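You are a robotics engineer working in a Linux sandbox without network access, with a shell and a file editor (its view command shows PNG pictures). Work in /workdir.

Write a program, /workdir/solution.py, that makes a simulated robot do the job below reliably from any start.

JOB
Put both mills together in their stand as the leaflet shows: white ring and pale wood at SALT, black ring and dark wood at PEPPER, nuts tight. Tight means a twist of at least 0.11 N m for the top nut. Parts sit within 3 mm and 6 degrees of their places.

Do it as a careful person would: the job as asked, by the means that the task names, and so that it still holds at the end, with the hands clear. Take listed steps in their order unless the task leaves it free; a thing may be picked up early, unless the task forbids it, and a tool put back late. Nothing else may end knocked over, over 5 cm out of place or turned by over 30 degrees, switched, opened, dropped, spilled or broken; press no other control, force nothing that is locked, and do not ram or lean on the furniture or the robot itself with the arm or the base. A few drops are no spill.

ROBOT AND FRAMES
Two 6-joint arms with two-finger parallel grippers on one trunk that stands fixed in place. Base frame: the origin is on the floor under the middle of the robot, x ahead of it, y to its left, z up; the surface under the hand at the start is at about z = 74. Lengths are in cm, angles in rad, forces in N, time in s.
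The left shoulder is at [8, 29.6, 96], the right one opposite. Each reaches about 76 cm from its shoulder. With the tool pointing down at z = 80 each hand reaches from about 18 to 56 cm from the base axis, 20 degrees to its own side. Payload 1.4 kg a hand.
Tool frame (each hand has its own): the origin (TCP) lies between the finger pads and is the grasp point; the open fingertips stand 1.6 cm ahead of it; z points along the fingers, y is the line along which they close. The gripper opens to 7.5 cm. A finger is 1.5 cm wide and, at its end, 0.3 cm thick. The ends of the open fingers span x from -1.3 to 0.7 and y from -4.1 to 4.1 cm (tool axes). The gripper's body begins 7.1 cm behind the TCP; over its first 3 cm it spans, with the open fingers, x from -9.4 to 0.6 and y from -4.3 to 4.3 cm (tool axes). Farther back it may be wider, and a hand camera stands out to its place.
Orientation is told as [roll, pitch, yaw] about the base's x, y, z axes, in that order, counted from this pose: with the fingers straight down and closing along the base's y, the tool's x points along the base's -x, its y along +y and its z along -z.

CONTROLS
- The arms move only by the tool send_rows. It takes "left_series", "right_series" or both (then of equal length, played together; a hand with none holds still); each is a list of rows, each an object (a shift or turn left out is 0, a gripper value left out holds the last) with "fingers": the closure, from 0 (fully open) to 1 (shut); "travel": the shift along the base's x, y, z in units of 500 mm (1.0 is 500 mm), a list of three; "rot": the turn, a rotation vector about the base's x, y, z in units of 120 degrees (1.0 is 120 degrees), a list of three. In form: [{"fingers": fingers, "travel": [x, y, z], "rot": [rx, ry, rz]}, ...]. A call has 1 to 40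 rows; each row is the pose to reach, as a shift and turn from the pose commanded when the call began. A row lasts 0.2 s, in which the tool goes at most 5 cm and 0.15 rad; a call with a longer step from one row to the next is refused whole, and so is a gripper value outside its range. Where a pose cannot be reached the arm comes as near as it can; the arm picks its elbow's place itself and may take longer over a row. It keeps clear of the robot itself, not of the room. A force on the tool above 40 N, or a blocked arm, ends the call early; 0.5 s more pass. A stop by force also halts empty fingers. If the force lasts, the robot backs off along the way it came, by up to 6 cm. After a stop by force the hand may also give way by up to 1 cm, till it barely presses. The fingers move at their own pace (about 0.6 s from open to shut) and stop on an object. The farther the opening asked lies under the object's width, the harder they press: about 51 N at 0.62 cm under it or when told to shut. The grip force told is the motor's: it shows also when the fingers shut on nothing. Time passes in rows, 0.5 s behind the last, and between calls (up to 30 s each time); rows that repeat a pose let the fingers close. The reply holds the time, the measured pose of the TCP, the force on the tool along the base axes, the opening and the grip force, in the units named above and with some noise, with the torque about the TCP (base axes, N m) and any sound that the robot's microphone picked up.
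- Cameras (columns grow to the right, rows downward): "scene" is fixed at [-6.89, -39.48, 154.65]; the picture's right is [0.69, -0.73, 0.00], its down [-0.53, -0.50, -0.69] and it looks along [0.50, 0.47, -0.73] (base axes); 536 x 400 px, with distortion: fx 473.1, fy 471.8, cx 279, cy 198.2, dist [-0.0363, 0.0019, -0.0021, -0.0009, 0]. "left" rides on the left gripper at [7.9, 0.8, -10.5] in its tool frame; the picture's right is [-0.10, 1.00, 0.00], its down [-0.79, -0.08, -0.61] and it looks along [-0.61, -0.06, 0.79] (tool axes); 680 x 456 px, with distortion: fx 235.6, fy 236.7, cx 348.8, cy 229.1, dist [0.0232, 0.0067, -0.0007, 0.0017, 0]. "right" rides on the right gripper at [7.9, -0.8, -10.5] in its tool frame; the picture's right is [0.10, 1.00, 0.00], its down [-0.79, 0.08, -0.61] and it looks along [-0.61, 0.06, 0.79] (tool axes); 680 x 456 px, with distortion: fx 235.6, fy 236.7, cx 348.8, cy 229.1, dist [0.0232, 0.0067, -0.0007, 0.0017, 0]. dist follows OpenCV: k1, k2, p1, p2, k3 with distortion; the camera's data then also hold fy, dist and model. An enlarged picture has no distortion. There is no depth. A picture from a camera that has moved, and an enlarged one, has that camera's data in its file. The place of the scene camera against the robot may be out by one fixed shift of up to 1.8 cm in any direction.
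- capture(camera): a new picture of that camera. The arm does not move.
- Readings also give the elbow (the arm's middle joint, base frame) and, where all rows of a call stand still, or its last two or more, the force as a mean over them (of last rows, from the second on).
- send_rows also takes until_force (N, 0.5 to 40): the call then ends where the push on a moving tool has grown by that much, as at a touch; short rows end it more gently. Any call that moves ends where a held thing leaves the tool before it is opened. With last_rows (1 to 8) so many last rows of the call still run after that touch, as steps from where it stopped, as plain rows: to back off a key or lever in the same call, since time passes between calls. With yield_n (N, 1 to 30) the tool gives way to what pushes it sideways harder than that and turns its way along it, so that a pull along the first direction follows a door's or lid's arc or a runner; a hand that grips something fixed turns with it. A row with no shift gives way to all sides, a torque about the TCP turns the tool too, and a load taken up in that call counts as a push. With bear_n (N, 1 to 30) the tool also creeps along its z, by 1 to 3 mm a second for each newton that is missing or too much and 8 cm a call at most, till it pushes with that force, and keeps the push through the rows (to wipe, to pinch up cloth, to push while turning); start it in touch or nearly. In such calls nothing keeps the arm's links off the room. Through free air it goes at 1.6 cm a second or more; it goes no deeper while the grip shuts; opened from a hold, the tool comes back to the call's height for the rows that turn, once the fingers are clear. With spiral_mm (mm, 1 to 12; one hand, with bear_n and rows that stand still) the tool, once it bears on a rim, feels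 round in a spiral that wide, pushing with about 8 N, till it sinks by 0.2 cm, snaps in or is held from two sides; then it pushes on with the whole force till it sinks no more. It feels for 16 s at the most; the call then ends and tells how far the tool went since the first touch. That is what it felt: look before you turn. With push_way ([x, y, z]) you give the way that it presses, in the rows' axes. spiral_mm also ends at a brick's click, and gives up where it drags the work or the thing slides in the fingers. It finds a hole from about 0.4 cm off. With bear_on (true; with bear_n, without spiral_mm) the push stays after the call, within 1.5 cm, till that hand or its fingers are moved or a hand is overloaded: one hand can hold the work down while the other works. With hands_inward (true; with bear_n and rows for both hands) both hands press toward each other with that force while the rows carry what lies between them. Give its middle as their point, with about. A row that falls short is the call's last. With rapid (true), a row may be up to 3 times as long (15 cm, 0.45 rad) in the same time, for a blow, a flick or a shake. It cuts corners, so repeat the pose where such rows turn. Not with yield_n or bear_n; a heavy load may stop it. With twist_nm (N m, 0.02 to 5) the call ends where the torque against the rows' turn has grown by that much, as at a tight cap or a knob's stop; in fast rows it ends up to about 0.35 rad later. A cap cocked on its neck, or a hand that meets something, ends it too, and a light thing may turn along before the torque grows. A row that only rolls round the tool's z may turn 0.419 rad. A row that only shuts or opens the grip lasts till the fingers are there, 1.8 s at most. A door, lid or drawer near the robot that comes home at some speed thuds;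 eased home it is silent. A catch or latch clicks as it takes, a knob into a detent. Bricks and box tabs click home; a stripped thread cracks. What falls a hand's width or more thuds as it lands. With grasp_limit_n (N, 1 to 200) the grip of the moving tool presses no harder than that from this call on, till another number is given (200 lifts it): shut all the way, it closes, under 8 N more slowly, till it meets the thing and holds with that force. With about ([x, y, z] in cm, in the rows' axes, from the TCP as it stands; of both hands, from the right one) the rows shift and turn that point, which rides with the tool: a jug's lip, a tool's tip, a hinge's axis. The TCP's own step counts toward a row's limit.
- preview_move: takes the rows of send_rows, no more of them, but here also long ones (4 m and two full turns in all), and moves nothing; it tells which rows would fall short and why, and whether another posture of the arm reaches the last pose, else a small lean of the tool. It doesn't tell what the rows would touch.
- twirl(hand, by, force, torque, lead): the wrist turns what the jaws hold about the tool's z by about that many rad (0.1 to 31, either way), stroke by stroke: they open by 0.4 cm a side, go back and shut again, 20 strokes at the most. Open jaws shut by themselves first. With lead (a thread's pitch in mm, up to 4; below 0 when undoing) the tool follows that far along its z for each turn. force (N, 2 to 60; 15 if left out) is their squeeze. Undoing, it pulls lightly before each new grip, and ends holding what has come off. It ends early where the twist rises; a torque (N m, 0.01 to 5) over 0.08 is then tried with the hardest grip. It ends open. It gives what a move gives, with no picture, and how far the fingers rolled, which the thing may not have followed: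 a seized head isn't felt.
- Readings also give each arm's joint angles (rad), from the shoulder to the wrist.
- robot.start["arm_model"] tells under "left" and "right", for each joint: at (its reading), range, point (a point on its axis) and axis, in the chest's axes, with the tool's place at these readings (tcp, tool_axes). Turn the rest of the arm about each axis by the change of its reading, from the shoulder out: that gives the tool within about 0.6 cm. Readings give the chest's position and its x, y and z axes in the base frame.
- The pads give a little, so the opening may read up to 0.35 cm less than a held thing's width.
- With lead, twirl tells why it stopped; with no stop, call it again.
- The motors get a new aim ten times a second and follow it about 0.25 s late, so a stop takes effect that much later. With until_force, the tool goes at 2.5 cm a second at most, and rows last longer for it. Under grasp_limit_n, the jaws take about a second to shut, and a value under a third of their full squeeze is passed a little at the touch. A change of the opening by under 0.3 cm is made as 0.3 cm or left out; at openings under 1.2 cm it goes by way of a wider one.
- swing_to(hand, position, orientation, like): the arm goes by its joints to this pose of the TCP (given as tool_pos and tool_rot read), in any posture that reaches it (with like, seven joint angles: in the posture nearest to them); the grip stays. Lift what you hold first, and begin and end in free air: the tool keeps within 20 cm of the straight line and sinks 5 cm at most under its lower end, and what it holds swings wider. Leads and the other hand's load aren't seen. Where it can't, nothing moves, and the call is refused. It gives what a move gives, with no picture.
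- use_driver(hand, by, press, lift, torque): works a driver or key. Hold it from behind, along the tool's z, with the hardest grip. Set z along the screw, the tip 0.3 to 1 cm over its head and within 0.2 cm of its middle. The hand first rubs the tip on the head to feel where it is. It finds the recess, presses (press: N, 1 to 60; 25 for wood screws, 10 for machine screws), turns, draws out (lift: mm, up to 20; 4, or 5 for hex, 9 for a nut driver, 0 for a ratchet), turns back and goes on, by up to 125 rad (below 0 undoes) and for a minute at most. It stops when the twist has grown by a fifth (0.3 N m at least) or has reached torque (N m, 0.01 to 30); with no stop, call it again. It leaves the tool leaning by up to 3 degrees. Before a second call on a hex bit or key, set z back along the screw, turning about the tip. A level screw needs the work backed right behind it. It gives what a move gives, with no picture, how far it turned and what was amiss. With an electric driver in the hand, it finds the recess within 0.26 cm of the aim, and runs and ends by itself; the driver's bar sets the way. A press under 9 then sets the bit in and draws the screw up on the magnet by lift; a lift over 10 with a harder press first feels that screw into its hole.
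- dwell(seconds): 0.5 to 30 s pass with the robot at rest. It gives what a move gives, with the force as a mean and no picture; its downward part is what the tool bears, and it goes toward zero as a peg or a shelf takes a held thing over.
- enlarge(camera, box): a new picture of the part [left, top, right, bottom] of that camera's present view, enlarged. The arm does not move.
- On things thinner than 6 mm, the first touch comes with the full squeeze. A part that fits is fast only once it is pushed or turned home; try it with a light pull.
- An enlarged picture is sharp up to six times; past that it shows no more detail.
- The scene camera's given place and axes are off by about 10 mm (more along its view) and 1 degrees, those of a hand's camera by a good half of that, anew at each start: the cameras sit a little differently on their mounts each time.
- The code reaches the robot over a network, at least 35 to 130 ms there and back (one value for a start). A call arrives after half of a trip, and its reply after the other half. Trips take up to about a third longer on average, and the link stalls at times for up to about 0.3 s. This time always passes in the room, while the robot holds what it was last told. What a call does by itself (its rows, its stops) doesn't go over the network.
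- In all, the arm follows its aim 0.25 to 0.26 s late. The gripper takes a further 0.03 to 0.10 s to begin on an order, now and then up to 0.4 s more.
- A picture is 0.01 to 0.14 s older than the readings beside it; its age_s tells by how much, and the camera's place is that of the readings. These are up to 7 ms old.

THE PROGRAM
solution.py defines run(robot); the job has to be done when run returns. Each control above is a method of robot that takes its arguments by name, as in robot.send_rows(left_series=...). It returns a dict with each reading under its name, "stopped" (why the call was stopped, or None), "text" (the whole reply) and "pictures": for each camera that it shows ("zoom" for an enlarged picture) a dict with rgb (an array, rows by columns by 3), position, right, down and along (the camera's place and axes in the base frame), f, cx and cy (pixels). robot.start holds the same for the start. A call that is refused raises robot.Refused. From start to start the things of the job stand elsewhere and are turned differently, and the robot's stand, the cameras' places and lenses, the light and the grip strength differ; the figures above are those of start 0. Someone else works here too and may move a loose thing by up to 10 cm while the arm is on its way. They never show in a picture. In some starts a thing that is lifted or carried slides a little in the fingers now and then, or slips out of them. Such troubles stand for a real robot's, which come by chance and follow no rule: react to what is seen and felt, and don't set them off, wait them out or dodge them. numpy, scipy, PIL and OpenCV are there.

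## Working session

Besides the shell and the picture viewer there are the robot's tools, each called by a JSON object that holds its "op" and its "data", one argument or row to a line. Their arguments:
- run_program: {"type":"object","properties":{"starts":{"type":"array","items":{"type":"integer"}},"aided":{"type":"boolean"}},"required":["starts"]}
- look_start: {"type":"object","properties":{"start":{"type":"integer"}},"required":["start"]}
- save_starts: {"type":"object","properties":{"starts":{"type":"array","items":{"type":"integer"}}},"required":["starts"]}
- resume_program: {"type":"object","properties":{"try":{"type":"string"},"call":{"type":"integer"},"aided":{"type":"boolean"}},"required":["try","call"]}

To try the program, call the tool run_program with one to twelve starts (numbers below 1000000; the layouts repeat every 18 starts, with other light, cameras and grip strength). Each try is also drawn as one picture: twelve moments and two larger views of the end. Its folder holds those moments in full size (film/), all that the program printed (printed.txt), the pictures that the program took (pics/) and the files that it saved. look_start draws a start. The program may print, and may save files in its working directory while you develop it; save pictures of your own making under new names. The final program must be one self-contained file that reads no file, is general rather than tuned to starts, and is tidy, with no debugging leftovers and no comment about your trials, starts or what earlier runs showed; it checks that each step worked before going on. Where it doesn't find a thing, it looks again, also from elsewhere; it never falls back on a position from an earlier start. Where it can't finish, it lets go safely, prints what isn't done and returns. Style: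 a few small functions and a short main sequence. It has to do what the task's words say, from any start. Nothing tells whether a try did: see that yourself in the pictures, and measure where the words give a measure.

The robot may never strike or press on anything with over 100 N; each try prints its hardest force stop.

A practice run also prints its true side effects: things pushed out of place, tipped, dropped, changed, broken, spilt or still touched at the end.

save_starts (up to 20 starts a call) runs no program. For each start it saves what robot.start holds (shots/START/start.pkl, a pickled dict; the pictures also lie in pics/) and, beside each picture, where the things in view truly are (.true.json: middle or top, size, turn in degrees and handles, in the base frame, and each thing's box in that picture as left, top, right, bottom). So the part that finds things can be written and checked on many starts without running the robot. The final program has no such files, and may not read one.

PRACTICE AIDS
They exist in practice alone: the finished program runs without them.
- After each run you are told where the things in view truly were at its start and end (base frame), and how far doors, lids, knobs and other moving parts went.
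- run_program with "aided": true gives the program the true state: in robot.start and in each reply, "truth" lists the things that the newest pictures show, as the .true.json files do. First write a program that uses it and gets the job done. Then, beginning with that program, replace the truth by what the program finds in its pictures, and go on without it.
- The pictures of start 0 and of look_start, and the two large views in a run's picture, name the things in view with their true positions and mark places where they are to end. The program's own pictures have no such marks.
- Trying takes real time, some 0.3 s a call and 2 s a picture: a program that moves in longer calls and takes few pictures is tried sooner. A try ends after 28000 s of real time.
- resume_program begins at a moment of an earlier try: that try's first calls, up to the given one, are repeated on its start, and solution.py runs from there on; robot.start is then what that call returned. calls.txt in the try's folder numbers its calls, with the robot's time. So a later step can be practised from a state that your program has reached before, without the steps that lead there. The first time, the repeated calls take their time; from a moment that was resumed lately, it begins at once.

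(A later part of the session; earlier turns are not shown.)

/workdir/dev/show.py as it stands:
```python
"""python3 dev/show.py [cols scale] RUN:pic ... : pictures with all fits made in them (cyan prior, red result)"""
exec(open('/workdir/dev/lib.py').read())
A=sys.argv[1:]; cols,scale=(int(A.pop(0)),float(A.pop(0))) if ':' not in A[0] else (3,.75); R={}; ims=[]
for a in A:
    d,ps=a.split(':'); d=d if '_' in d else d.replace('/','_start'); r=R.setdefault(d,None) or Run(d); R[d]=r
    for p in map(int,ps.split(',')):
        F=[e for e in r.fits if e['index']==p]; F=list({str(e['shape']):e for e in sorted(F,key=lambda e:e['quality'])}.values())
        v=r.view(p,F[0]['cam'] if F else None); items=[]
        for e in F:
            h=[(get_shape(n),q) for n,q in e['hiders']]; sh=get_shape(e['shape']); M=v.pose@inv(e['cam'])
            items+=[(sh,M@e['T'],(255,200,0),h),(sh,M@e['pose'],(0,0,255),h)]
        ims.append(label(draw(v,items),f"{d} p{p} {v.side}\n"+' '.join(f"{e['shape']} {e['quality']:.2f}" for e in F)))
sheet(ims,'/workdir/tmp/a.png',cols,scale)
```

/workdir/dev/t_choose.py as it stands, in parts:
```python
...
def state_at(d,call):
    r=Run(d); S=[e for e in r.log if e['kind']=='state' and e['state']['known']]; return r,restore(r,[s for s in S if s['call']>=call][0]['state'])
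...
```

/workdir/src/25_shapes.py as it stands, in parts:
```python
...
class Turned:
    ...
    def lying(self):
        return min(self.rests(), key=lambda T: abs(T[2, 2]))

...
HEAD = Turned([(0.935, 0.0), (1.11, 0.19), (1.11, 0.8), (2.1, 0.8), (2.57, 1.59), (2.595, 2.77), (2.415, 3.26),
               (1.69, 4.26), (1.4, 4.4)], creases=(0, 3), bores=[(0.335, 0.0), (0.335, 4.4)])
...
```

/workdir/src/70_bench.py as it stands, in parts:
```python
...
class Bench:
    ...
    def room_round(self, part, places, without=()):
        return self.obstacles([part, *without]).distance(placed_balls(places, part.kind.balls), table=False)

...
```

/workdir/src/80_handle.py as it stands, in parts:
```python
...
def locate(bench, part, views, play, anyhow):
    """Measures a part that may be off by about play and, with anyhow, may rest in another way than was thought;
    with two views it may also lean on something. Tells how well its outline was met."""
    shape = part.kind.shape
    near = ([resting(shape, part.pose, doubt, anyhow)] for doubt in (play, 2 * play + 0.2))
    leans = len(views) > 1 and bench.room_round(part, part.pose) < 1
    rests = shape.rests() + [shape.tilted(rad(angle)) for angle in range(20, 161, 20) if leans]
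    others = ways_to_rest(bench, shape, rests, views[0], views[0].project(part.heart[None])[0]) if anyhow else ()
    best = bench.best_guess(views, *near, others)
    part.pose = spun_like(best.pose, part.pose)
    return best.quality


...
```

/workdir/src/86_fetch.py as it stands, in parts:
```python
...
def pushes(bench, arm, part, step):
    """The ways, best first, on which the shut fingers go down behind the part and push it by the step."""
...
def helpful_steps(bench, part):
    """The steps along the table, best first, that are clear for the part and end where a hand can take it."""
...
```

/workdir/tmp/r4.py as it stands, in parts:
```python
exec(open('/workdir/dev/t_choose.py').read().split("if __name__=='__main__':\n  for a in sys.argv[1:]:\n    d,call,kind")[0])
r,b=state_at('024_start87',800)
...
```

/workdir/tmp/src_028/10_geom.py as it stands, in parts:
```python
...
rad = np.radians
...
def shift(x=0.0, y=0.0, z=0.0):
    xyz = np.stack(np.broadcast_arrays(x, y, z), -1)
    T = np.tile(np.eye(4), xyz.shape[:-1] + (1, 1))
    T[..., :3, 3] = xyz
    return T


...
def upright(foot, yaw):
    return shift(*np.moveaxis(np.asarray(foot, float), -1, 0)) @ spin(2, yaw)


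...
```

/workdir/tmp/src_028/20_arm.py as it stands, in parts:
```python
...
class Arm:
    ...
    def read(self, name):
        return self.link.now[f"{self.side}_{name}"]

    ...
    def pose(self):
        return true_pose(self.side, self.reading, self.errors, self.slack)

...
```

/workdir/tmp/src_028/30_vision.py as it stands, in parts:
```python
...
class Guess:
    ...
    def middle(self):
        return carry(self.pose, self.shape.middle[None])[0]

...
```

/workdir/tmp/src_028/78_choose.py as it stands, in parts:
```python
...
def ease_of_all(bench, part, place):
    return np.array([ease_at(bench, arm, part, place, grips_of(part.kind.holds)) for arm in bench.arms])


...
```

```bash
cd /workdir && cat src/20_arm.py; cat dev/t_choose.py | head -60
```

```text
# ---------------------------------------------------------------- arms

# The readings' errors: shift and turn of the arm's foot, six joint offsets, sag of four joints, and a shift
# and turn of the tool on its flange. ERROR_MEAN and ERROR_SPREAD are what is assumed before measuring.
ERROR_MEAN = np.r_[np.zeros(12), -0.007, 0, -0.004, -0.007, np.zeros(6)]
ERROR_SPREAD = np.r_[1.2, 1.2, 0.8, 0.012, 0.015, 0.003, 0.008, 0.008, 0.008, 0.05, 0.05, 0.06,
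                     [0.004] * 4, [0.05] * 3, [0.005] * 3]
SHOULDER_PLAY = 0.0022
DEAD_ZONE = np.array([0.0035, 0.008, 0.0075, 0.005, 0.005, 0.005])
DEAD_ZONE_PER_CM = np.array([0, 0.00036, 0, 0, 0, 0])
LEAST_BEND = 0.41  # a straighter arm shakes
FULL_OPENING = 7.5


def true_pose(side, reading, errors, slack=0.0):
    """Where the tool is when the motors tell the pose reading; slack (-1 to 1) is the first joint's play."""
    q = joint_angles(side, reading)[0]
    frames = joint_frames(side, q)
    weight = (frames[5] @ shift(z=-8))[..., :3, 3]
    levers = np.stack([np.cross(frames[j][..., :3, JOINT_AXES[j]], weight - frames[j][..., :3, 3])[..., 2] / length
                       for j, length in ((1, 50), (2, 30), (3, 10), (4, 10))], -1)
    q = q + errors[6:12]
    q[..., 1:5] += errors[12:16] * levers
    q[..., 0] -= SHOULDER_PLAY * slack
    return joint_frames(side, q, (from_twist(errors[:6]),) + LINKS[1:])[-1] @ from_twist(errors[16:])


def displaced(T, step):
    """T moved by step[:3] and turned about its own origin by step[3:], both in base axes."""
    moved = from_twist(step)
    moved[..., :3, :3] = moved[..., :3, :3] @ T[..., :3, :3]
    moved[..., :3, 3] += T[..., :3, 3]
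    return moved


def displacement(start, end):
    step = to_twist(end @ inv(start))
    step[..., :3] = end[..., :3, 3] - start[..., :3, 3]
    return step


def straight(start, end, step=1.0, turn=0.06):
    """Poses along the straight way from start (left out) to end."""
    way = displacement(start, end)
    count = int(max(norm(way[:3]) / step, norm(way[3:]) / turn)) + 1
    return displaced(start, np.linspace(0, 1, count + 1)[1:, None] * way)


def lead(side, q, trend):
    """How far the aim of the joints has to run ahead of them for friction to let them follow the trend."""
    reach = norm(joint_frames(side, q)[-1][..., :2, 3] - SHOULDERS[side][:2], axis=-1)
    dead_zone = DEAD_ZONE + np.maximum(reach - 33, 0)[..., None] * DEAD_ZONE_PER_CM
    return dead_zone * np.tanh(trend / 0.003)


class Trouble(Exception):
    """A step did not work."""


class Link:
    """The robot, with its newest readings."""

    def __init__(self, robot):
        self.robot, self.now = robot, dict(robot.start)
        self.arms = [Arm(self, side) for side in SHOULDERS]

    def call(self, control, **arguments):
        reply = getattr(self.robot, control)(**arguments)
        self.now.update(reply)
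        return reply


class Arm:
    """One arm with its camera. Poses are true poses, as far as the calibration knows them."""

    def __init__(self, link, side):
        self.link, self.side = link, side
        self.errors, self.slack, self.ahead = ERROR_MEAN.copy(), 0.0, np.zeros(6)
        self.lens = link.now["pictures"][side]
        self.given_mount = inv(self.reading) @ camera_pose(self.lens)
        self.mount = self.given_mount.copy()
        self.table_tint, self.held, self.hold, self.in_hand = None, None, None, None

    @property
    def other(self):
        return self.link.arms[self is self.link.arms[0]]

    def read(self, name):
        return self.link.now[f"{self.side}_{name}"]

    @property
    def reading(self):
        T = shift(*self.read("tool_pos"))
        T[:3, :3] = Rotation.from_euler("xyz", self.read("tool_rot")).as_matrix()
        return T @ FINGERS_DOWN

    @property
    def pose(self):
        return true_pose(self.side, self.reading, self.errors, self.slack)

    @property
    def width(self):
        return self.read("width")

    @property
    def joints(self):
        return joint_angles(self.side, self.reading)[0]

    def as_read(self, poses):
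        """What the motors tell when the tool is at these poses."""
        reading = poses
        for _ in range(3):
            reading = displaced(reading, displacement(self.as_true(reading), poses))
        return reading

    def as_true(self, readings):
        return true_pose(self.side, readings, self.errors, self.slack)

    def joints_for(self, poses):
        return joint_angles(self.side, self.as_read(poses), LEAST_BEND)[0]

    def pose_at(self, q):
        return self.as_true(joint_frames(self.side, q)[-1])

    def send(self, steps, fingers=None, **options):
        """Plays rows (shift and turn from the present aim); tells whether they ended at a rising twist or fell short."""
        rows = [dict(travel=(s[:3] / 50).tolist(), rot=(s[3:] / rad(120)).tolist()) for s in steps]
        if fingers is not None:
            rows = [dict(row, fingers=fingers) for row in rows]
        before = self.joints[0]
        reply = self.link.call("send_rows", **{self.side + "_series": rows}, **options)
        self.slack = float(np.clip(self.slack + (self.joints[0] - before) / SHOULDER_PLAY, -1, 1))
        stop = reply["stopped"] or ""
        ending = "twist" if "torque grew" in stop else "short" if "short by" in reply["text"] else None
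        if ending or stop:
            self.ahead = np.zeros(6)
        if "left the tool" in stop:
            self.held = None
        if stop and ending != "twist":
            raise Trouble(f"the {self.side} arm was stopped ({stop})")
        return ending

    def drive(self, path, touching=False, **options):
        """Takes the joints along the path, aiming ahead by what friction holds back. Unless the hand touches
        something, a part of the miss is put down to the load and allowed for from then on."""
        way = np.vstack([self.joints] * 3 + [path])
        aims = path + lead(self.side, path, way[3:] - way[:-3])
        corners = joint_frames(self.side, np.vstack([self.joints + self.ahead, aims]))[-1]
        poses = np.concatenate([corners[:1]] + [straight(a, b, 4.5, 0.14) for a, b in zip(corners, corners[1:])])
        for first in range(0, len(poses) - 1, 40):
            ending = self.send(displacement(poses[first], poses[first + 1:first + 41]), **options)
            if ending:
                return ending
        self.ahead = aims[-1] - self.joints - (0 if touching else 0.35) * (path[-1] - self.joints)
        return None

    def follow(self, poses, **options):
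        return self.drive(self.joints_for(poses), **options)

    def move(self, goal, step=1.2, **options):
        return self.follow(straight(self.pose, goal, step), **options)

    @property
    def part_pose(self):
        return self.pose @ self.in_hand

    def holding(self, poses):
        """The tool's poses that have the held part at these poses."""
        return poses @ inv(self.in_hand)

    def relax(self):
        """Stops pushing on whatever the hand touches."""
        self.drive(self.joints[None], touching=True)

    def settle(self, goal, point, within, tries=10):
        """Corrects till the given point of the tool is within that distance, sideways, of its place at the goal.
        Every move misses a little; small misses are mended with the three big joints alone."""
        for _ in range(tries):
            off = displacement(self.pose @ shift(*point), goal @ shift(*point))
            if norm(off[:2]) < within and abs(off[2]) < within + 0.15 and norm(off[3:]) < 0.018:
                return True
            q = self.joints
            if norm(off[3:]) > 0.014:
                change = self.joints_for(goal) - q
            else:
                slope = jacobian(lambda q: carry(self.pose_at(q), np.array([point]))[0], q)[:, :3]
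                change = np.r_[np.linalg.solve(slope.T @ slope + 9 * np.eye(3), slope.T @ off[:3]), 0, 0, 0]
            change[0] += SHOULDER_PLAY * np.tanh(abs(change[0]) / 0.002) * (np.sign(change[0]) - self.slack)
            if self.drive((q + change)[None]):
                break
        return False

    def open_to(self, width):
        self.send(np.zeros((2, 6)), fingers=float(np.clip(1 - width / FULL_OPENING, 0, 1)))

    def grip(self, force):
        self.send(np.zeros((3, 6)), fingers=1.0, grasp_limit_n=force)

    def enlarge(self, middle, share):
        """A picture without distortion of that share of the camera's view; middle runs from 0 to 1."""
        middle = np.clip(middle, share / 2, 1 - share / 2)
        box = np.r_[middle - share / 2, middle + share / 2] * np.tile(self.lens["rgb"].shape[1::-1], 2)
        reply = self.link.call("enlarge", camera=self.side, box=box.round(1).tolist())
        return View(reply["pictures"]["zoom"], self.pose @ self.mount, self)

    def look(self, point, size):
        """A picture of a field size cm high round the point."""
        lens, (x, y, z) = self.lens, carry(inv(self.pose @ self.mount), np.array([point]))[0]
        ray = np.array([x, y]) / max(z, 1.0)
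        ray *= 1 + lens["dist"][0] * (ray @ ray) + lens["dist"][1] * (ray @ ray) ** 2
        share = lens["f"] * size * norm([x, y, z]) / max(z, 1.0) ** 2 / len(lens["rgb"])
        return self.enlarge((lens["f"] * ray + [lens["cx"], lens["cy"]]) / lens["rgb"].shape[1::-1], np.clip(share, 1 / 6, 1))
exec(open('/workdir/dev/t_survey2.py').read().split("if __name__")[0])
def state_at(d,call):
    r=Run(d); S=[e for e in r.log if e['kind']=='state' and e['state']['known']]; return r,restore(r,[s for s in S if s['call']>=call][0]['state'])
def tag(kind,h): return f"{carry(inv(h.pose),h.point[None])[0,2]:.1f}/{np.degrees(np.arccos(-h.pose[2,2])):.0f}{'' if inv(h.pose)[2,0]<0 else 'f'}"
def brief(kind,T): return [{tag(kind,h):(int((t>0).sum()),round(float(t.max()),1)) for h,t in zip(kind.holds,A) if t.max()>0} for A in T]
if __name__=='__main__':
  for a in sys.argv[1:]:
    d,call,kind,m=a.split(':'); r,b=state_at(d.replace('/','_start'),int(call)); kind=[k for k in KINDS if k.name==kind][0]; mill=b.mills[int(m)]
    for part in b.loose(kind):
        if part.pale not in (None,mill.pale): continue
        t0=time.time(); mv=choose(b,part,mill)
        print(a,'foot',part.foot,'axis',part.pose[:3,2],'->',mv and (mv.arm.side,tag(kind,mv.hold),round(mv.score,1),None if mv.place is None else mv.place[:3,2:].T),f'{time.time()-t0:.0f}s')
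        print('  here',brief(kind,[ease_at(b,arm,part,part.pose,grips_of(kind.holds)) for arm in b.arms]))
        print('  into',brief(kind,[ease_in(b,arm,part,mill,grips_of(kind.mill_holds)) for arm in b.arms]))
        P=b.parts; b.parts=[part]; print('  alone',brief(kind,[ease_at(b,arm,part,part.pose,grips_of(kind.holds)) for arm in b.arms])); b.parts=P
```

```bash
cd /workdir && cat dev/t_survey2.py | head -50; cat dev/resume.py; sed -n 1,200p dev/hooks.py | head -150
```

```text
"""replay of the first survey of full runs: python3 dev/t_survey2.py 017_start0 ..."""
exec(open('/workdir/dev/lib.py').read())
def restore(r,st):
    n=int(r.d.split('start')[-1]); b=Bench(FakeRobot(n%18))
    for a,d in zip(b.arms,st['arms']): a.__dict__.update(d)
    b.stand,b.leaflet,b.known=st['stand'],st['leaflet'],st['known']
    b.parts=[Part(KINDS[k],p,T) for k,p,T in st['parts']]
    b.table=None if st['table'] is None else cv2.resize(st['table'].astype(np.float32)/100,CELLS.shape[1::-1])
    for m,d in zip(b.mills,st['mills']): m.socket,m.tight,m.parts=d['socket'],d['tight'],{b.parts[i].kind:b.parts[i] for i in d['parts']}
    return b
def first_survey(r):
    ks=[k for k,e in enumerate(r.log) if e['kind']=='state']
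    for a,z in zip(ks,ks[1:]):
        if r.log[a]['state']['stand'] is not None and r.log[z]['state']['known']:
            return restore(r,r.log[a]['state']),[r.view(e['index']) for e in r.log[a:z] if e['kind']=='view'],r.log[a]['state']['G']
if __name__=='__main__':
  for d in sys.argv[1:]:
    t0=time.time(); r=Run(d); s=int(d.split('start')[-1])%18; got=first_survey(r)
    if not got: print(d,'none'); continue
    b,V,G=got; G=np.r_[b.stand[:2,3]-true_stand(s)[:2,3],0]
    b.table=bare_map(V,TABLE+.2); b.leaflet=leaflet_in(b.table)
    n=[0]; _id=identify
    def identify(*a): n[0]+=1; return _id(*a)
    gather(b,V)
    identify=_id; out=[]
    for p in b.parts:
        t=min([t for t in things(s) if p.kind.name in t['name']],key=lambda t:norm(p.middle-t['centre'])); e=p.middle-G-t['centre']
        out.append(f"{p.kind.name[0]}{'' if p.pale is None else 'P' if p.pale else 'D'} {norm(e[:2]):.1f}/{e[2]:.1f}")
    print(d,len(b.parts),'missing',[k.name for k in b.missing()],'tries',n[0],f'{time.time()-t0:.0f}s\n   ',' '.join(sorted(out)))

# ======================= dev: begins anew in the middle of an earlier try (BEGUN = parts in each mill)
_Link = Link.__init__
def link_init(self, robot):
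    class R: start = dict(robot.start)
    pics = {}
    for s in SHOULDERS:
        r = robot.capture(camera=s); R.start.update(r); pics.update(r['pictures']); _N['pic'] += 1
    R.start['pictures'] = pics
    _Link(self, R); self.robot = robot
Link.__init__ = link_init
_cal2 = calibrate
def calibrate(bench):
    _cal2(bench)
    for mill, n in zip(bench.mills, BEGUN): mill.begun = n
_next2 = next_step
def next_step(b):
    return STOP(b) or _next2(b)
MAX_TROUBLE[0] = globals().get("TROUBLES", 6)
def find_stand(bench):
    arm = bench.arms[0]
    glance(bench, arm, SURVEY[1])
    return arm, upright(np.r_[STAND_AT[:2], 76.0], rad(STAND_AT[2]))
def fit_stand(view, pose, cov):
    hid = view.fingers + [(k.shape, pose @ shift(*(s + [0, 0, k.seat - 76]))) for s, n in zip(SOCKETS, BEGUN) for k in KINDS[:n]]
    rough = Fit(view, STAND_OUTLINE, pose, cov, hid).pose
    hid = view.fingers + [(k.shape, rough @ shift(*(s + [0, 0, k.seat - 76]))) for s, n in zip(SOCKETS, BEGUN) for k in KINDS[:n]]
    fit = Fit(view, STAND_OUTLINE, rough, spread([0.3] * 3, [0.02] * 3), hid)
    fit.visible = min(1, fit.visible + 0.25); fit.quality += 0.04
    return fit, 1.0


# ======================= dev hooks
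import pickle, time, traceback, io
np.set_printoptions(precision=2, suppress=True, linewidth=220)
LOG = []; _T0 = time.time(); _N = {'pic': 0, 'call': 0}; _LINK = []; _B = []
_TXT = open('log.txt', 'w')
def dbg(*a):
    t = _LINK[0].now['clock'] if _LINK else 0
    print(f"[{_N['call']:4d} p{_N['pic']:3d} {t:6.1f}]", *a, file=_TXT, flush=True)
def save_log(): pickle.dump(LOG, open('log.pkl', 'wb'))
_call = Link.call
def call(self, control, **a):
    if not _LINK: _LINK.append(self)
    r = _call(self, control, **a); _N['call'] += 1
    if control in ('enlarge', 'capture'): _N['pic'] += 1
    LOG.append(dict(kind='call', n=_N['call'], control=control, side=[k for k in a if 'series' in k], opts={k: v for k, v in a.items() if 'series' not in k},
                    now={k: v for k, v in r.items() if k not in ('pictures', 'arm_model')}))
    if r['stopped']: dbg('STOPPED', control, r['stopped'])
    for line in r['text'].split('\n'):
        if any(w in line.lower() for w in ('sound', 'thud', 'crack', 'click', 'short', 'heard')): dbg('TEXT', line[:200])
    return r
Link.call = call
def shape_name(s):
    if isinstance(s, Fingers): return ('Fingers', 2 * s.half)
    if s is SPINDLE.foot: return 'FOOT'
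    for k, v in globals().items():
        if v is s and k.isupper(): return k
_view = View.__init__
def view_init(self, picture, pose, arm):
    _view(self, picture, pose, arm); self.index = _N['pic'] - 1
    LOG.append(dict(kind='view', index=self.index, pose=pose, truth=_LINK[0].now.get('truth'), side=arm.side, reading=arm.reading, slack=arm.slack,
                    tool=arm.pose, width=arm.width, table_tint=arm.table_tint, fingers=[(shape_name(h), p) for h, p in self.fingers]))
View.__init__ = view_init
_fit = Fit.__init__
def fit_init(self, view, shape, T, cov, hiders=()):
    _fit(self, view, shape, T, cov, hiders)
    LOG.append(dict(kind='fit', index=view.index, cam=view.pose, shape=shape_name(shape), T=T, cov=cov, hiders=[(shape_name(h), p) for h, p in hiders],
                    pose=self.pose, post=self.cov, quality=self.quality, visible=self.visible))
Fit.__init__ = fit_init
def truth(word): return [t for t in (_LINK[0].now.get('truth') or []) if word in t['name']]
_G = [np.zeros(3)]
def tr_of(word, near):
    c = truth(word)
    return min(c, key=lambda t: norm(np.array(t['centre']) + _G[0] - near)) if c else None
def tshow(part, tag, arm=None):
    P = arm.part_pose if arm else part.pose; mid = carry(P, part.kind.shape.middle[None])[0]; t = tr_of(part.kind.name, mid)
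    s = f"  {tag:7s} {part.kind.name} foot {P[:3, 3]} ax {np.degrees(P[:2, 2]).round(1)}"
    if t: s += f" | err {mid - _G[0] - t['centre']} z {t['foot_top_z'][0]} tilt {t['tilt']} yaw {t['yaw']}"
    if part.kind is SPINDLES: s += f" myyaw {np.degrees(yaw_of(P)):.1f}"
    if arm: s += f" | w {arm.width} F {np.round(arm.read('ft_force')).astype(int)}"
    dbg(s)
def traced(name, after=None, before=None):
    f = globals()[name]
    def g(*a, **k):
        n = _N['call']
        if before: before(*a, **k)
        r = f(*a, **k)
        if after: after(r, _N['call'] - n, *a, **k)
        return r
    globals()[name] = g
_settle = Arm.settle
def settle(self, goal, point, within, tries=10):
    n = _N['call']; r = _settle(self, goal, point, within, tries); off = displacement(self.pose @ shift(*point), goal @ shift(*point))
    LOG.append(dict(kind='settle', ok=r, n=_N['call'] - n, within=within, off=off))
    if not r: dbg('   settle failed; off mm', off[:3] * 10, 'deg', np.degrees(off[3:]))
    return r
Arm.settle = settle
_measure = measure; _QUIET = [0]
def measure(views, guesses, hiders):
    before, cams = [g.pose for g in guesses], [v.pose for v in views]; _measure(views, guesses, hiders)
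    if _QUIET[0] <= 0:
        dbg('    m', [v.index for v in views], *[f"{shape_name(g.shape)} q{np.round(g.qualities, 2)} d{displacement(b @ shift(*g.shape.middle), g.pose @ shift(*g.shape.middle))[:3].round(2)}" for g, b in zip(guesses, before)])
_best = Bench.best_guess
def best_guess(self, views, *rounds):
    seen = []
    def watchd(r, k):
        for g in r: seen.append((k, g, g.pose)); yield g
    _QUIET[0] += 1
    try: best = _best(self, views, *[watchd(r, k) for k, r in enumerate(rounds)])
    finally: _QUIET[0] -= 1
    k = next(k for k, g, _ in seen if g is best); p0 = seen[0][2]; d = displacement(p0 @ shift(*best.shape.middle), best.pose @ shift(*best.shape.middle))
    dbg('    b', [v.index for v in views], shape_name(best.shape), 'round', k, 'q', np.round(best.qualities, 2), 'd', d[:3].round(2), 'turn %.0f' % np.degrees(np.arccos(min(1, p0[:3, 2] @ best.pose[:3, 2]))),
        'all', [round(float(max(min(g.qualities) for j, g, _ in seen if j == r)), 2) for r in sorted({j for j, _, _ in seen})])
    return best
Bench.best_guess = best_guess
def after_cal(r, n, bench):
    st = [t for e in LOG if e['kind'] == 'view' for t in e['truth'] or [] if 'stand' in t['name']]
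    dbg('CAL stand', bench.stand[:3, 3], np.degrees(yaw_of(bench.stand)).round(1), 'salt', bench.mills[0].socket, 'truth', st and (st[-1]['centre'], st[-1]['yaw']))
    if st: _G[0] = np.r_[bench.stand[:2, 3] - st[-1]['centre'][:2], 0]
traced('calibrate', after_cal)
_observe = Calibration.observe
def observe(self, arm):
    b = arm.pose; ok = _observe(self, arm); f = max([e for e in LOG if e['kind'] == 'fit'][-2:], key=lambda e: e['quality']); d = displacement(b, arm.pose)
    dbg('  cal', arm.side, ok, 'votes %.2f' % self.votes, 'q %.2f vis %.2f' % (f['quality'], f['visible']), 'shift', d[:3], np.degrees(d[3:])); return ok
Calibration.observe = observe
traced('measure_mount', lambda r, n, arm: dbg('mount', arm.side, arm.mount[:3, 3] - arm.given_mount[:3, 3], np.round([e['quality'] for e in LOG if e['kind'] == 'fit'][-3:], 2), 'tint', arm.table_tint))
traced('gather', lambda *a: _QUIET.__setitem__(0, 0), lambda *a: _QUIET.__setitem__(0, 1))
traced('survey', lambda r, n, b: dbg('SURVEY', [(p.kind.name[:2] + {None: '', True: 'P', False: 'D'}[None if p.pale is None else bool(p.pale)], *p.foot[:2].round(1).tolist(), *([] if p.stands else ['tilt', int(np.degrees(np.arccos(p.pose[2, 2])))])) for p in b.parts], 'missing', [k.name for k in b.missing()], 'leaflet', b.leaflet is not NO_LEAFLET))
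traced('pick_up', lambda r, n, b, m: r or dbg('  replan'), lambda b, m: dbg('PICK', m.part.kind.name, m.arm.side, m.part.foot, 'angle', np.degrees(np.arccos(-m.hold.pose[2, 2])).round(), 'score %.1f' % m.score, 'to', None if m.place is None else m.place if m.place.ndim == 1 else m.place[:3, 3]))
traced('put_in', lambda r, n, b, arm, mill: dbg('  put_in', r), lambda b, arm, mill: dbg('PUT', arm.held.kind.name, mill.name, b.socket(mill)))
traced('locate', lambda r, n, b, part, view, play, anyhow: (play < 0.15 or r < 0.6) and tshow(part, f'locate {r:.2f}'))
traced('inspect', lambda r, n, b, part: tshow(part, f'INSPECT {r}'))
traced('check_grip', lambda r, n, bench, arm, *w: tshow(arm.held, 'grip', arm))
traced('find_square', lambda r, n, arm: (dbg('   square', [(round(float(np.degrees(wrap(yaw_of(e['pose']), np.pi / 2)))), round(float(e['quality']), 2)) for e in sorted([e for e in LOG if e['kind'] == 'fit'][-9:], key=lambda e: -e['quality'])[:5]]), tshow(arm.held, 'square', arm)))
traced('find_gate', lambda r, n, b, hands, mill, gate: dbg('   gate', r, 'from socket', (r - b.socket(mill))[:2]))
traced('enter', lambda r, n, b, hands, *a: tshow(hands[0].held, 'in', hands[0]))
traced('lower', lambda r, n, arm, place: dbg('   lower', n, 'above %.2f' % r, 'off', (arm.part_pose - place)[:2, 3]))
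traced('watch', lambda r, n, b, arm, *a, **k: dbg('   watch', r, arm.side, arm.pose[:3, 3]))
traced('sits', lambda r, n, b, mill, part, v: tshow(part, f'sits {r}'))
traced('stroke', lambda r, n, arm, start, turns: dbg('   stroke', r, len(turns), 'Tz', arm.read('ft_torque')[2], 'w', arm.width, 'F', np.round(arm.read('ft_force')).astype(int), 'left', np.degrees(wrap(yaw_of(arm.part_pose) - yaw_of(start) + turns[-1])).round(), [(t['foot_top_z'][0], t['yaw'], t['tilt']) for t in [tr_of('nut', start[:3, 3])] if t]))
traced('gap_under_nut', lambda r, n, *a: dbg('   gap %.2f' % r))
traced('screw_on', None, lambda b, mill: dbg('SCREW', mill.name))
traced('set_down', lambda r, n, *a: dbg('  set down'))
traced('make_room', lambda r, n, b, part: dbg('MAKE_ROOM', part.kind.name, bool(r)))
traced('likeness', lambda r, n, b, v, part: _QUIET.__setitem__(0, _QUIET[0] - 1), lambda *a: _QUIET.__setitem__(0, _QUIET[0] + 1))
traced('take_off', None, lambda b, mill: dbg('TAKE_OFF', mill.name))
traced('fetch', None, lambda b, nut: dbg('FETCH', nut.foot))
traced('take_stock', lambda r, n, b, mill: dbg('STOCK', mill.name, mill.begun, '->', len(mill.parts)))
traced('is_stuck', lambda r, n, b, mill, part, v: (_QUIET.__setitem__(0, 0), tshow(part, f'stuck {r}')), lambda *a: _QUIET.__setitem__(0, 1))
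def state_of(b):
    idx = lambda p: next((i for i, q in enumerate(b.parts) if q is p), None)
    return dict(arms=[dict(errors=a.errors, slack=a.slack, ahead=a.ahead, mount=a.mount, given_mount=a.given_mount, table_tint=a.table_tint) for a in b.arms],
                parts=[(KINDS.index(p.kind), p.pale, p.pose) for p in b.parts], stand=b.stand, leaflet=b.leaflet, known=b.known,
                table=None if b.table is None else (b.table[::4, ::4] * 100).astype(np.int8), G=_G[0],
                mills=[dict(socket=m.socket, tight=m.tight, begun=m.begun, parts=[idx(p) for p in m.parts.values()]) for m in b.mills],
                held=[a.held and (idx(a.held), a.held.kind.holds.index(a.hold), a.in_hand) for a in b.arms])
_next = next_step; MAX_TROUBLE = [4]
def next_step(b):
    LOG.append(dict(kind='state', call=_N['call'], state=state_of(b))); save_log()
    try: return _next(b)
    except Trouble as t:
        dbg('TROUBLE', t, '@', [f.name for f in traceback.extract_tb(t.__traceback__) if f.name not in ('g', 'next_step')]); MAX_TROUBLE[0] -= 1
        if MAX_TROUBLE[0] < 0: return True
        raise
_run = run
def run(robot):
    try: _run(robot)
    except Exception: dbg(traceback.format_exc()); print(traceback.format_exc()[-400:])
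    finally: save_log(); dbg('END real', round(time.time() - _T0))
traced('nudge', lambda r, n, b, part: dbg('NUDGE', r, part.kind.name, '->', part.heart), lambda b, part: tshow(part, 'NUDGE?'))
traced('is_on_tip', lambda r, n, b, hands, gate: dbg('   ON_TIP', r, hands[0].part_pose[:3, 3] - gate))
```

```bash
cd /workdir && cat > dev/t_dig.py <<'EOF'
exec(open('/workdir/dev/t_choose.py').read().split("if __name__=='__main__':\n  for a in")[0])
r,b=state_at('032_start136',700)
tr=[t for e in r.log if e['kind']=='view' for t in e['truth'] or [] if 'head' in t['name'] and abs(t['centre'][0]-55.2)<1]
print(tr[-1])
head=[p for p in b.parts if p.kind is HEADS and p.pale][0]
def report(tag_):
    T=ease_of_all(b,head,head.pose); print(tag_, T.max((1,2)))
report('as thought')
mid=head.middle.copy()
for yaw in range(0,360,45):
    head.pose=upright(np.r_[mid[:2],2.0],rad(yaw))@HEAD.lying(); head.pose=shift(*(mid-head.middle)[:2],0)@head.pose
    out=[ease_of_all(b,head,head.pose).max()]
    P=list(b.parts)
    for m in b.mills:
        b.parts=[p for p in P if p is not m.parts[BARRELS]]; out.append(ease_of_all(b,head,head.pose).max())
    b.parts=[p for p in P if p.kind is not BARRELS]; out.append(ease_of_all(b,head,head.pose).max()); b.parts=P
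    print(yaw, head.middle, np.round(out,1))
EOF
python3 dev/t_dig.py; python3 dev/show.py 2 0.8 032/136:270,032/136:271,032/136:272,032/136:273 2>&1 | tail -3
```

```text
{'name': 'mill head', 'centre': [55.2, 20.1, 78.6], 'size': [5.2, 5.2, 4.4], 'yaw': -113.0, 'tilt': 90, 'foot_top_z': [75.4, 81.8]}
as thought [-9. -9.]
0 [55.27 20.64 78.58] [-9. -9. -9. -9.]
45 [55.27 20.64 78.58] [-9.   0.9 -9.   2.6]
90 [55.27 20.64 78.58] [-9. -9. -9. -9.]
135 [55.27 20.64 78.58] [-9. -9. -9. -9.]
180 [55.27 20.64 78.58] [-9. -9. -9. -9.]
225 [55.27 20.64 78.58] [-9.   0.8 -9.   2.6]
270 [55.27 20.64 78.58] [-9. -9. -9. -9.]
315 [55.27 20.64 78.58] [-9. -9. -9. -9.]
    d,ps=a.split(':'); d=d if '_' in d else d.replace('/','_start'); r=R.setdefault(d,None) or Run(d); R[d]=r
    ^^^^
ValueError: too many values to unpack (expected 2)
```

```bash
cd /workdir && python3 dev/show.py 2 0.8 032/136:270,271,272,273 2>&1 | tail -3; cat dev/show.py | tail -5
```

```text
        for e in F:
            h=[(get_shape(n),q) for n,q in e['hiders']]; sh=get_shape(e['shape']); M=v.pose@inv(e['cam'])
            items+=[(sh,M@e['T'],(255,200,0),h),(sh,M@e['pose'],(0,0,255),h)]
        ims.append(label(draw(v,items),f"{d} p{p} {v.side}\n"+' '.join(f"{e['shape']} {e['quality']:.2f}" for e in F)))
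sheet(ims,'/workdir/tmp/a.png',cols,scale)
```

View /workdir/tmp/a.png

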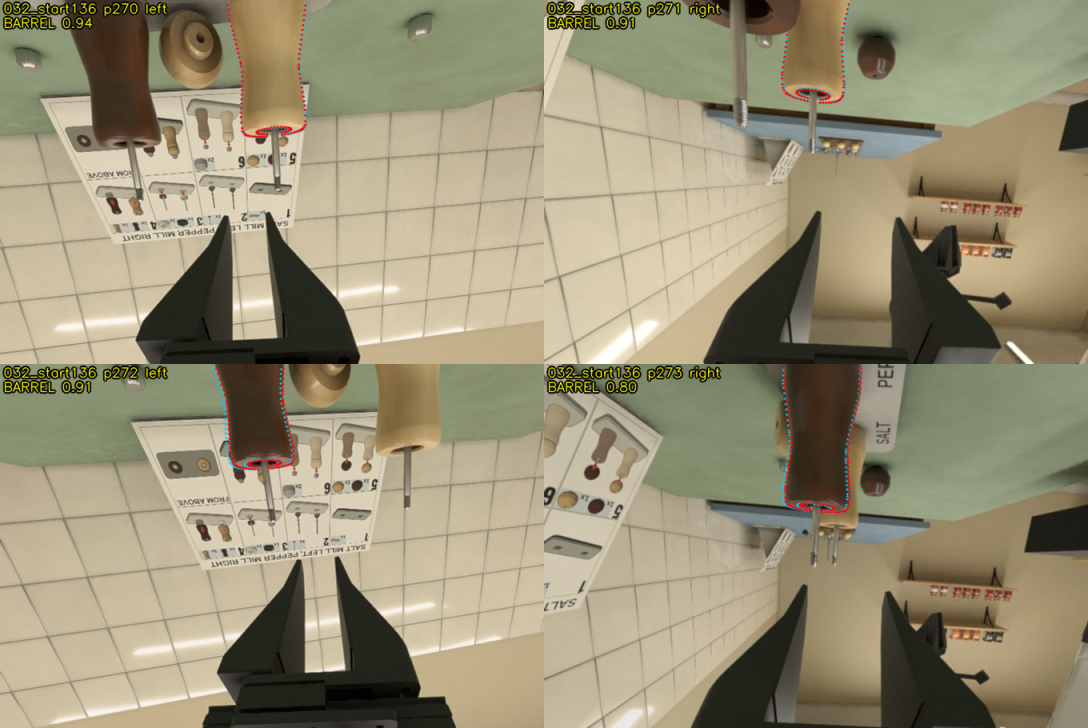

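```bash
cd /workdir && cat > dev/t_dig.py <<'EOF'
exec(open('/workdir/dev/t_choose.py').read().split("if __name__=='__main__':\n  for a in")[0])
def options(b,head):
    S=helpful_steps(b,head); print(len(S),'steps')
    for step in S:
        n=[len(pushes(b,arm,head,step)) for arm in b.arms]
        P=shift(*step)@head.pose
        print('  ',step,n,'room',b.room_round(head,P).round(1),'ease',ease_of_all(b,head,P).max().round(1))
r,b=state_at('032_start136',580)
head=[p for p in b.parts if p.kind is HEADS and p.pale][0]; print(head.middle); options(b,head)
r,b=state_at('032_start136',700)
head=[p for p in b.parts if p.kind is HEADS and p.pale][0]; mid=head.middle.copy()
head.pose=upright(np.r_[mid[:2],2.0],rad(0))@HEAD.lying(); head.pose=shift(*(mid-head.middle)[:2],0)@head.pose
print(head.middle, head.pose[:3,2], b.room_round(head,head.pose)); options(b,head)
EOF
python3 dev/t_dig.py
```

```text
[50.91 21.38 78.28]
31 steps
   [-6.76 -1.81  0.  ] [0, 0] room -0.1 ease 4.7
   [-6.06 -3.5   0.  ] [0, 0] room -0.4 ease 4.7
   [-4.95 -4.95  0.  ] [0, 0] room -0.5 ease 4.7
   [-3.5  -6.06  0.  ] [0, 0] room -0.7 ease 4.7
   [-7.  0.  0.] [0, 0] room -0.2 ease 4.7
   [-6.76  1.81  0.  ] [0, 0] room -0.4 ease 4.7
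   [-9.53  5.5   0.  ] [0, 0] room 0.9 ease 4.7
   [-10.63   2.85   0.  ] [0, 0] room 2.3 ease 4.7
   [-11.   0.   0.] [0, 0] room 3.2 ease 4.7
   [-10.63  -2.85   0.  ] [0, 0] room 3.3 ease 4.7
   [-9.53 -5.5   0.  ] [0, 0] room 2.6 ease 4.7
   [-7.78 -7.78  0.  ] [0, 0] room 1.4 ease 4.7
   [-5.5  -9.53  0.  ] [0, 0] room -0.1 ease 4.7
   [-6.06  3.5   0.  ] [0, 0] room -0.7 ease 4.7
   [-12.99   7.5    0.  ] [0, 0] room 3.9 ease 4.7
   [-14.49   3.88   0.  ] [0, 0] room 6.0 ease 4.7
   [-15.   0.   0.] [0, 0] room 7.1 ease 4.7
   [-14.49  -3.88   0.  ] [0, 0] room 7.3 ease 4.7
   [-12.99  -7.5    0.  ] [0, 0] room 6.4 ease 4.7
   [-10.61 -10.61   0.  ] [0, 0] room 4.6 ease 4.6
   [ -7.5  -12.99   0.  ] [0, 0] room 1.9 ease 4.6
   [12.99  7.5   0.  ] [0, 0] room 5.5 ease 4.6
   [14.49  3.88  0.  ] [0, 0] room 6.4 ease 4.2
   [10.63  2.85  0.  ] [0, 0] room 2.4 ease 3.9
   [9.53 5.5  0.  ] [0, 0] room 1.8 ease 4.0
   [11.  0.  0.] [0, 0] room 2.3 ease 3.4
   [14.49 -3.88  0.  ] [0, 0] room 5.1 ease -9.0
   [15.  0.  0.] [0, 0] room 6.3 ease 2.7
   [10.63 -2.85  0.  ] [0, 0] room 1.5 ease 3.1
   [6.06 3.5  0.  ] [57, 59] room -0.7 ease 2.4
   [6.76 1.81 0.  ] [55, 53] room -0.7 ease 2.4
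[55.27 20.64 78.58] [1.   0.   0.02] 0.29941924014333665
16 steps
   [-15.   0.   0.] [0, 0] room 2.3 ease 4.7
   [-11.   0.   0.] [0, 0] room 0.3 ease 4.5
   [ 7.5  12.99  0.  ] [0, 0] room 4.6 ease 4.6
   [7. 0. 0.] [0, 0] room 2.0 ease 3.4
   [ 6.76 -1.81  0.  ] [0, 0] room 1.4 ease 3.4
   [6.76 1.81 0.  ] [0, 0] room 2.0 ease 2.8
   [5.5  9.53 0.  ] [0, 0] room 2.1 ease 4.0
   [11.  0.  0.] [1, 0] room 5.9 ease 2.9
   [ 6.06 -3.5   0.  ] [0, 0] room 0.7 ease 3.2
   [10.63 -2.85  0.  ] [0, 0] room 5.1 ease -9.0
   [10.61 10.61  0.  ] [0, 0] room 7.3 ease 3.4
   [10.63  2.85  0.  ] [0, 0] room 6.0 ease -9.0
   [3.5  6.06 0.  ] [0, 0] room 0.3 ease 3.3
   [ 9.53 -5.5   0.  ] [0, 0] room 3.5 ease -9.0
   [4.95 4.95 0.  ] [0, 0] room 0.8 ease 1.2
   [14.49  3.88  0.  ] [0, 0] room 4.6 ease 1.5
```

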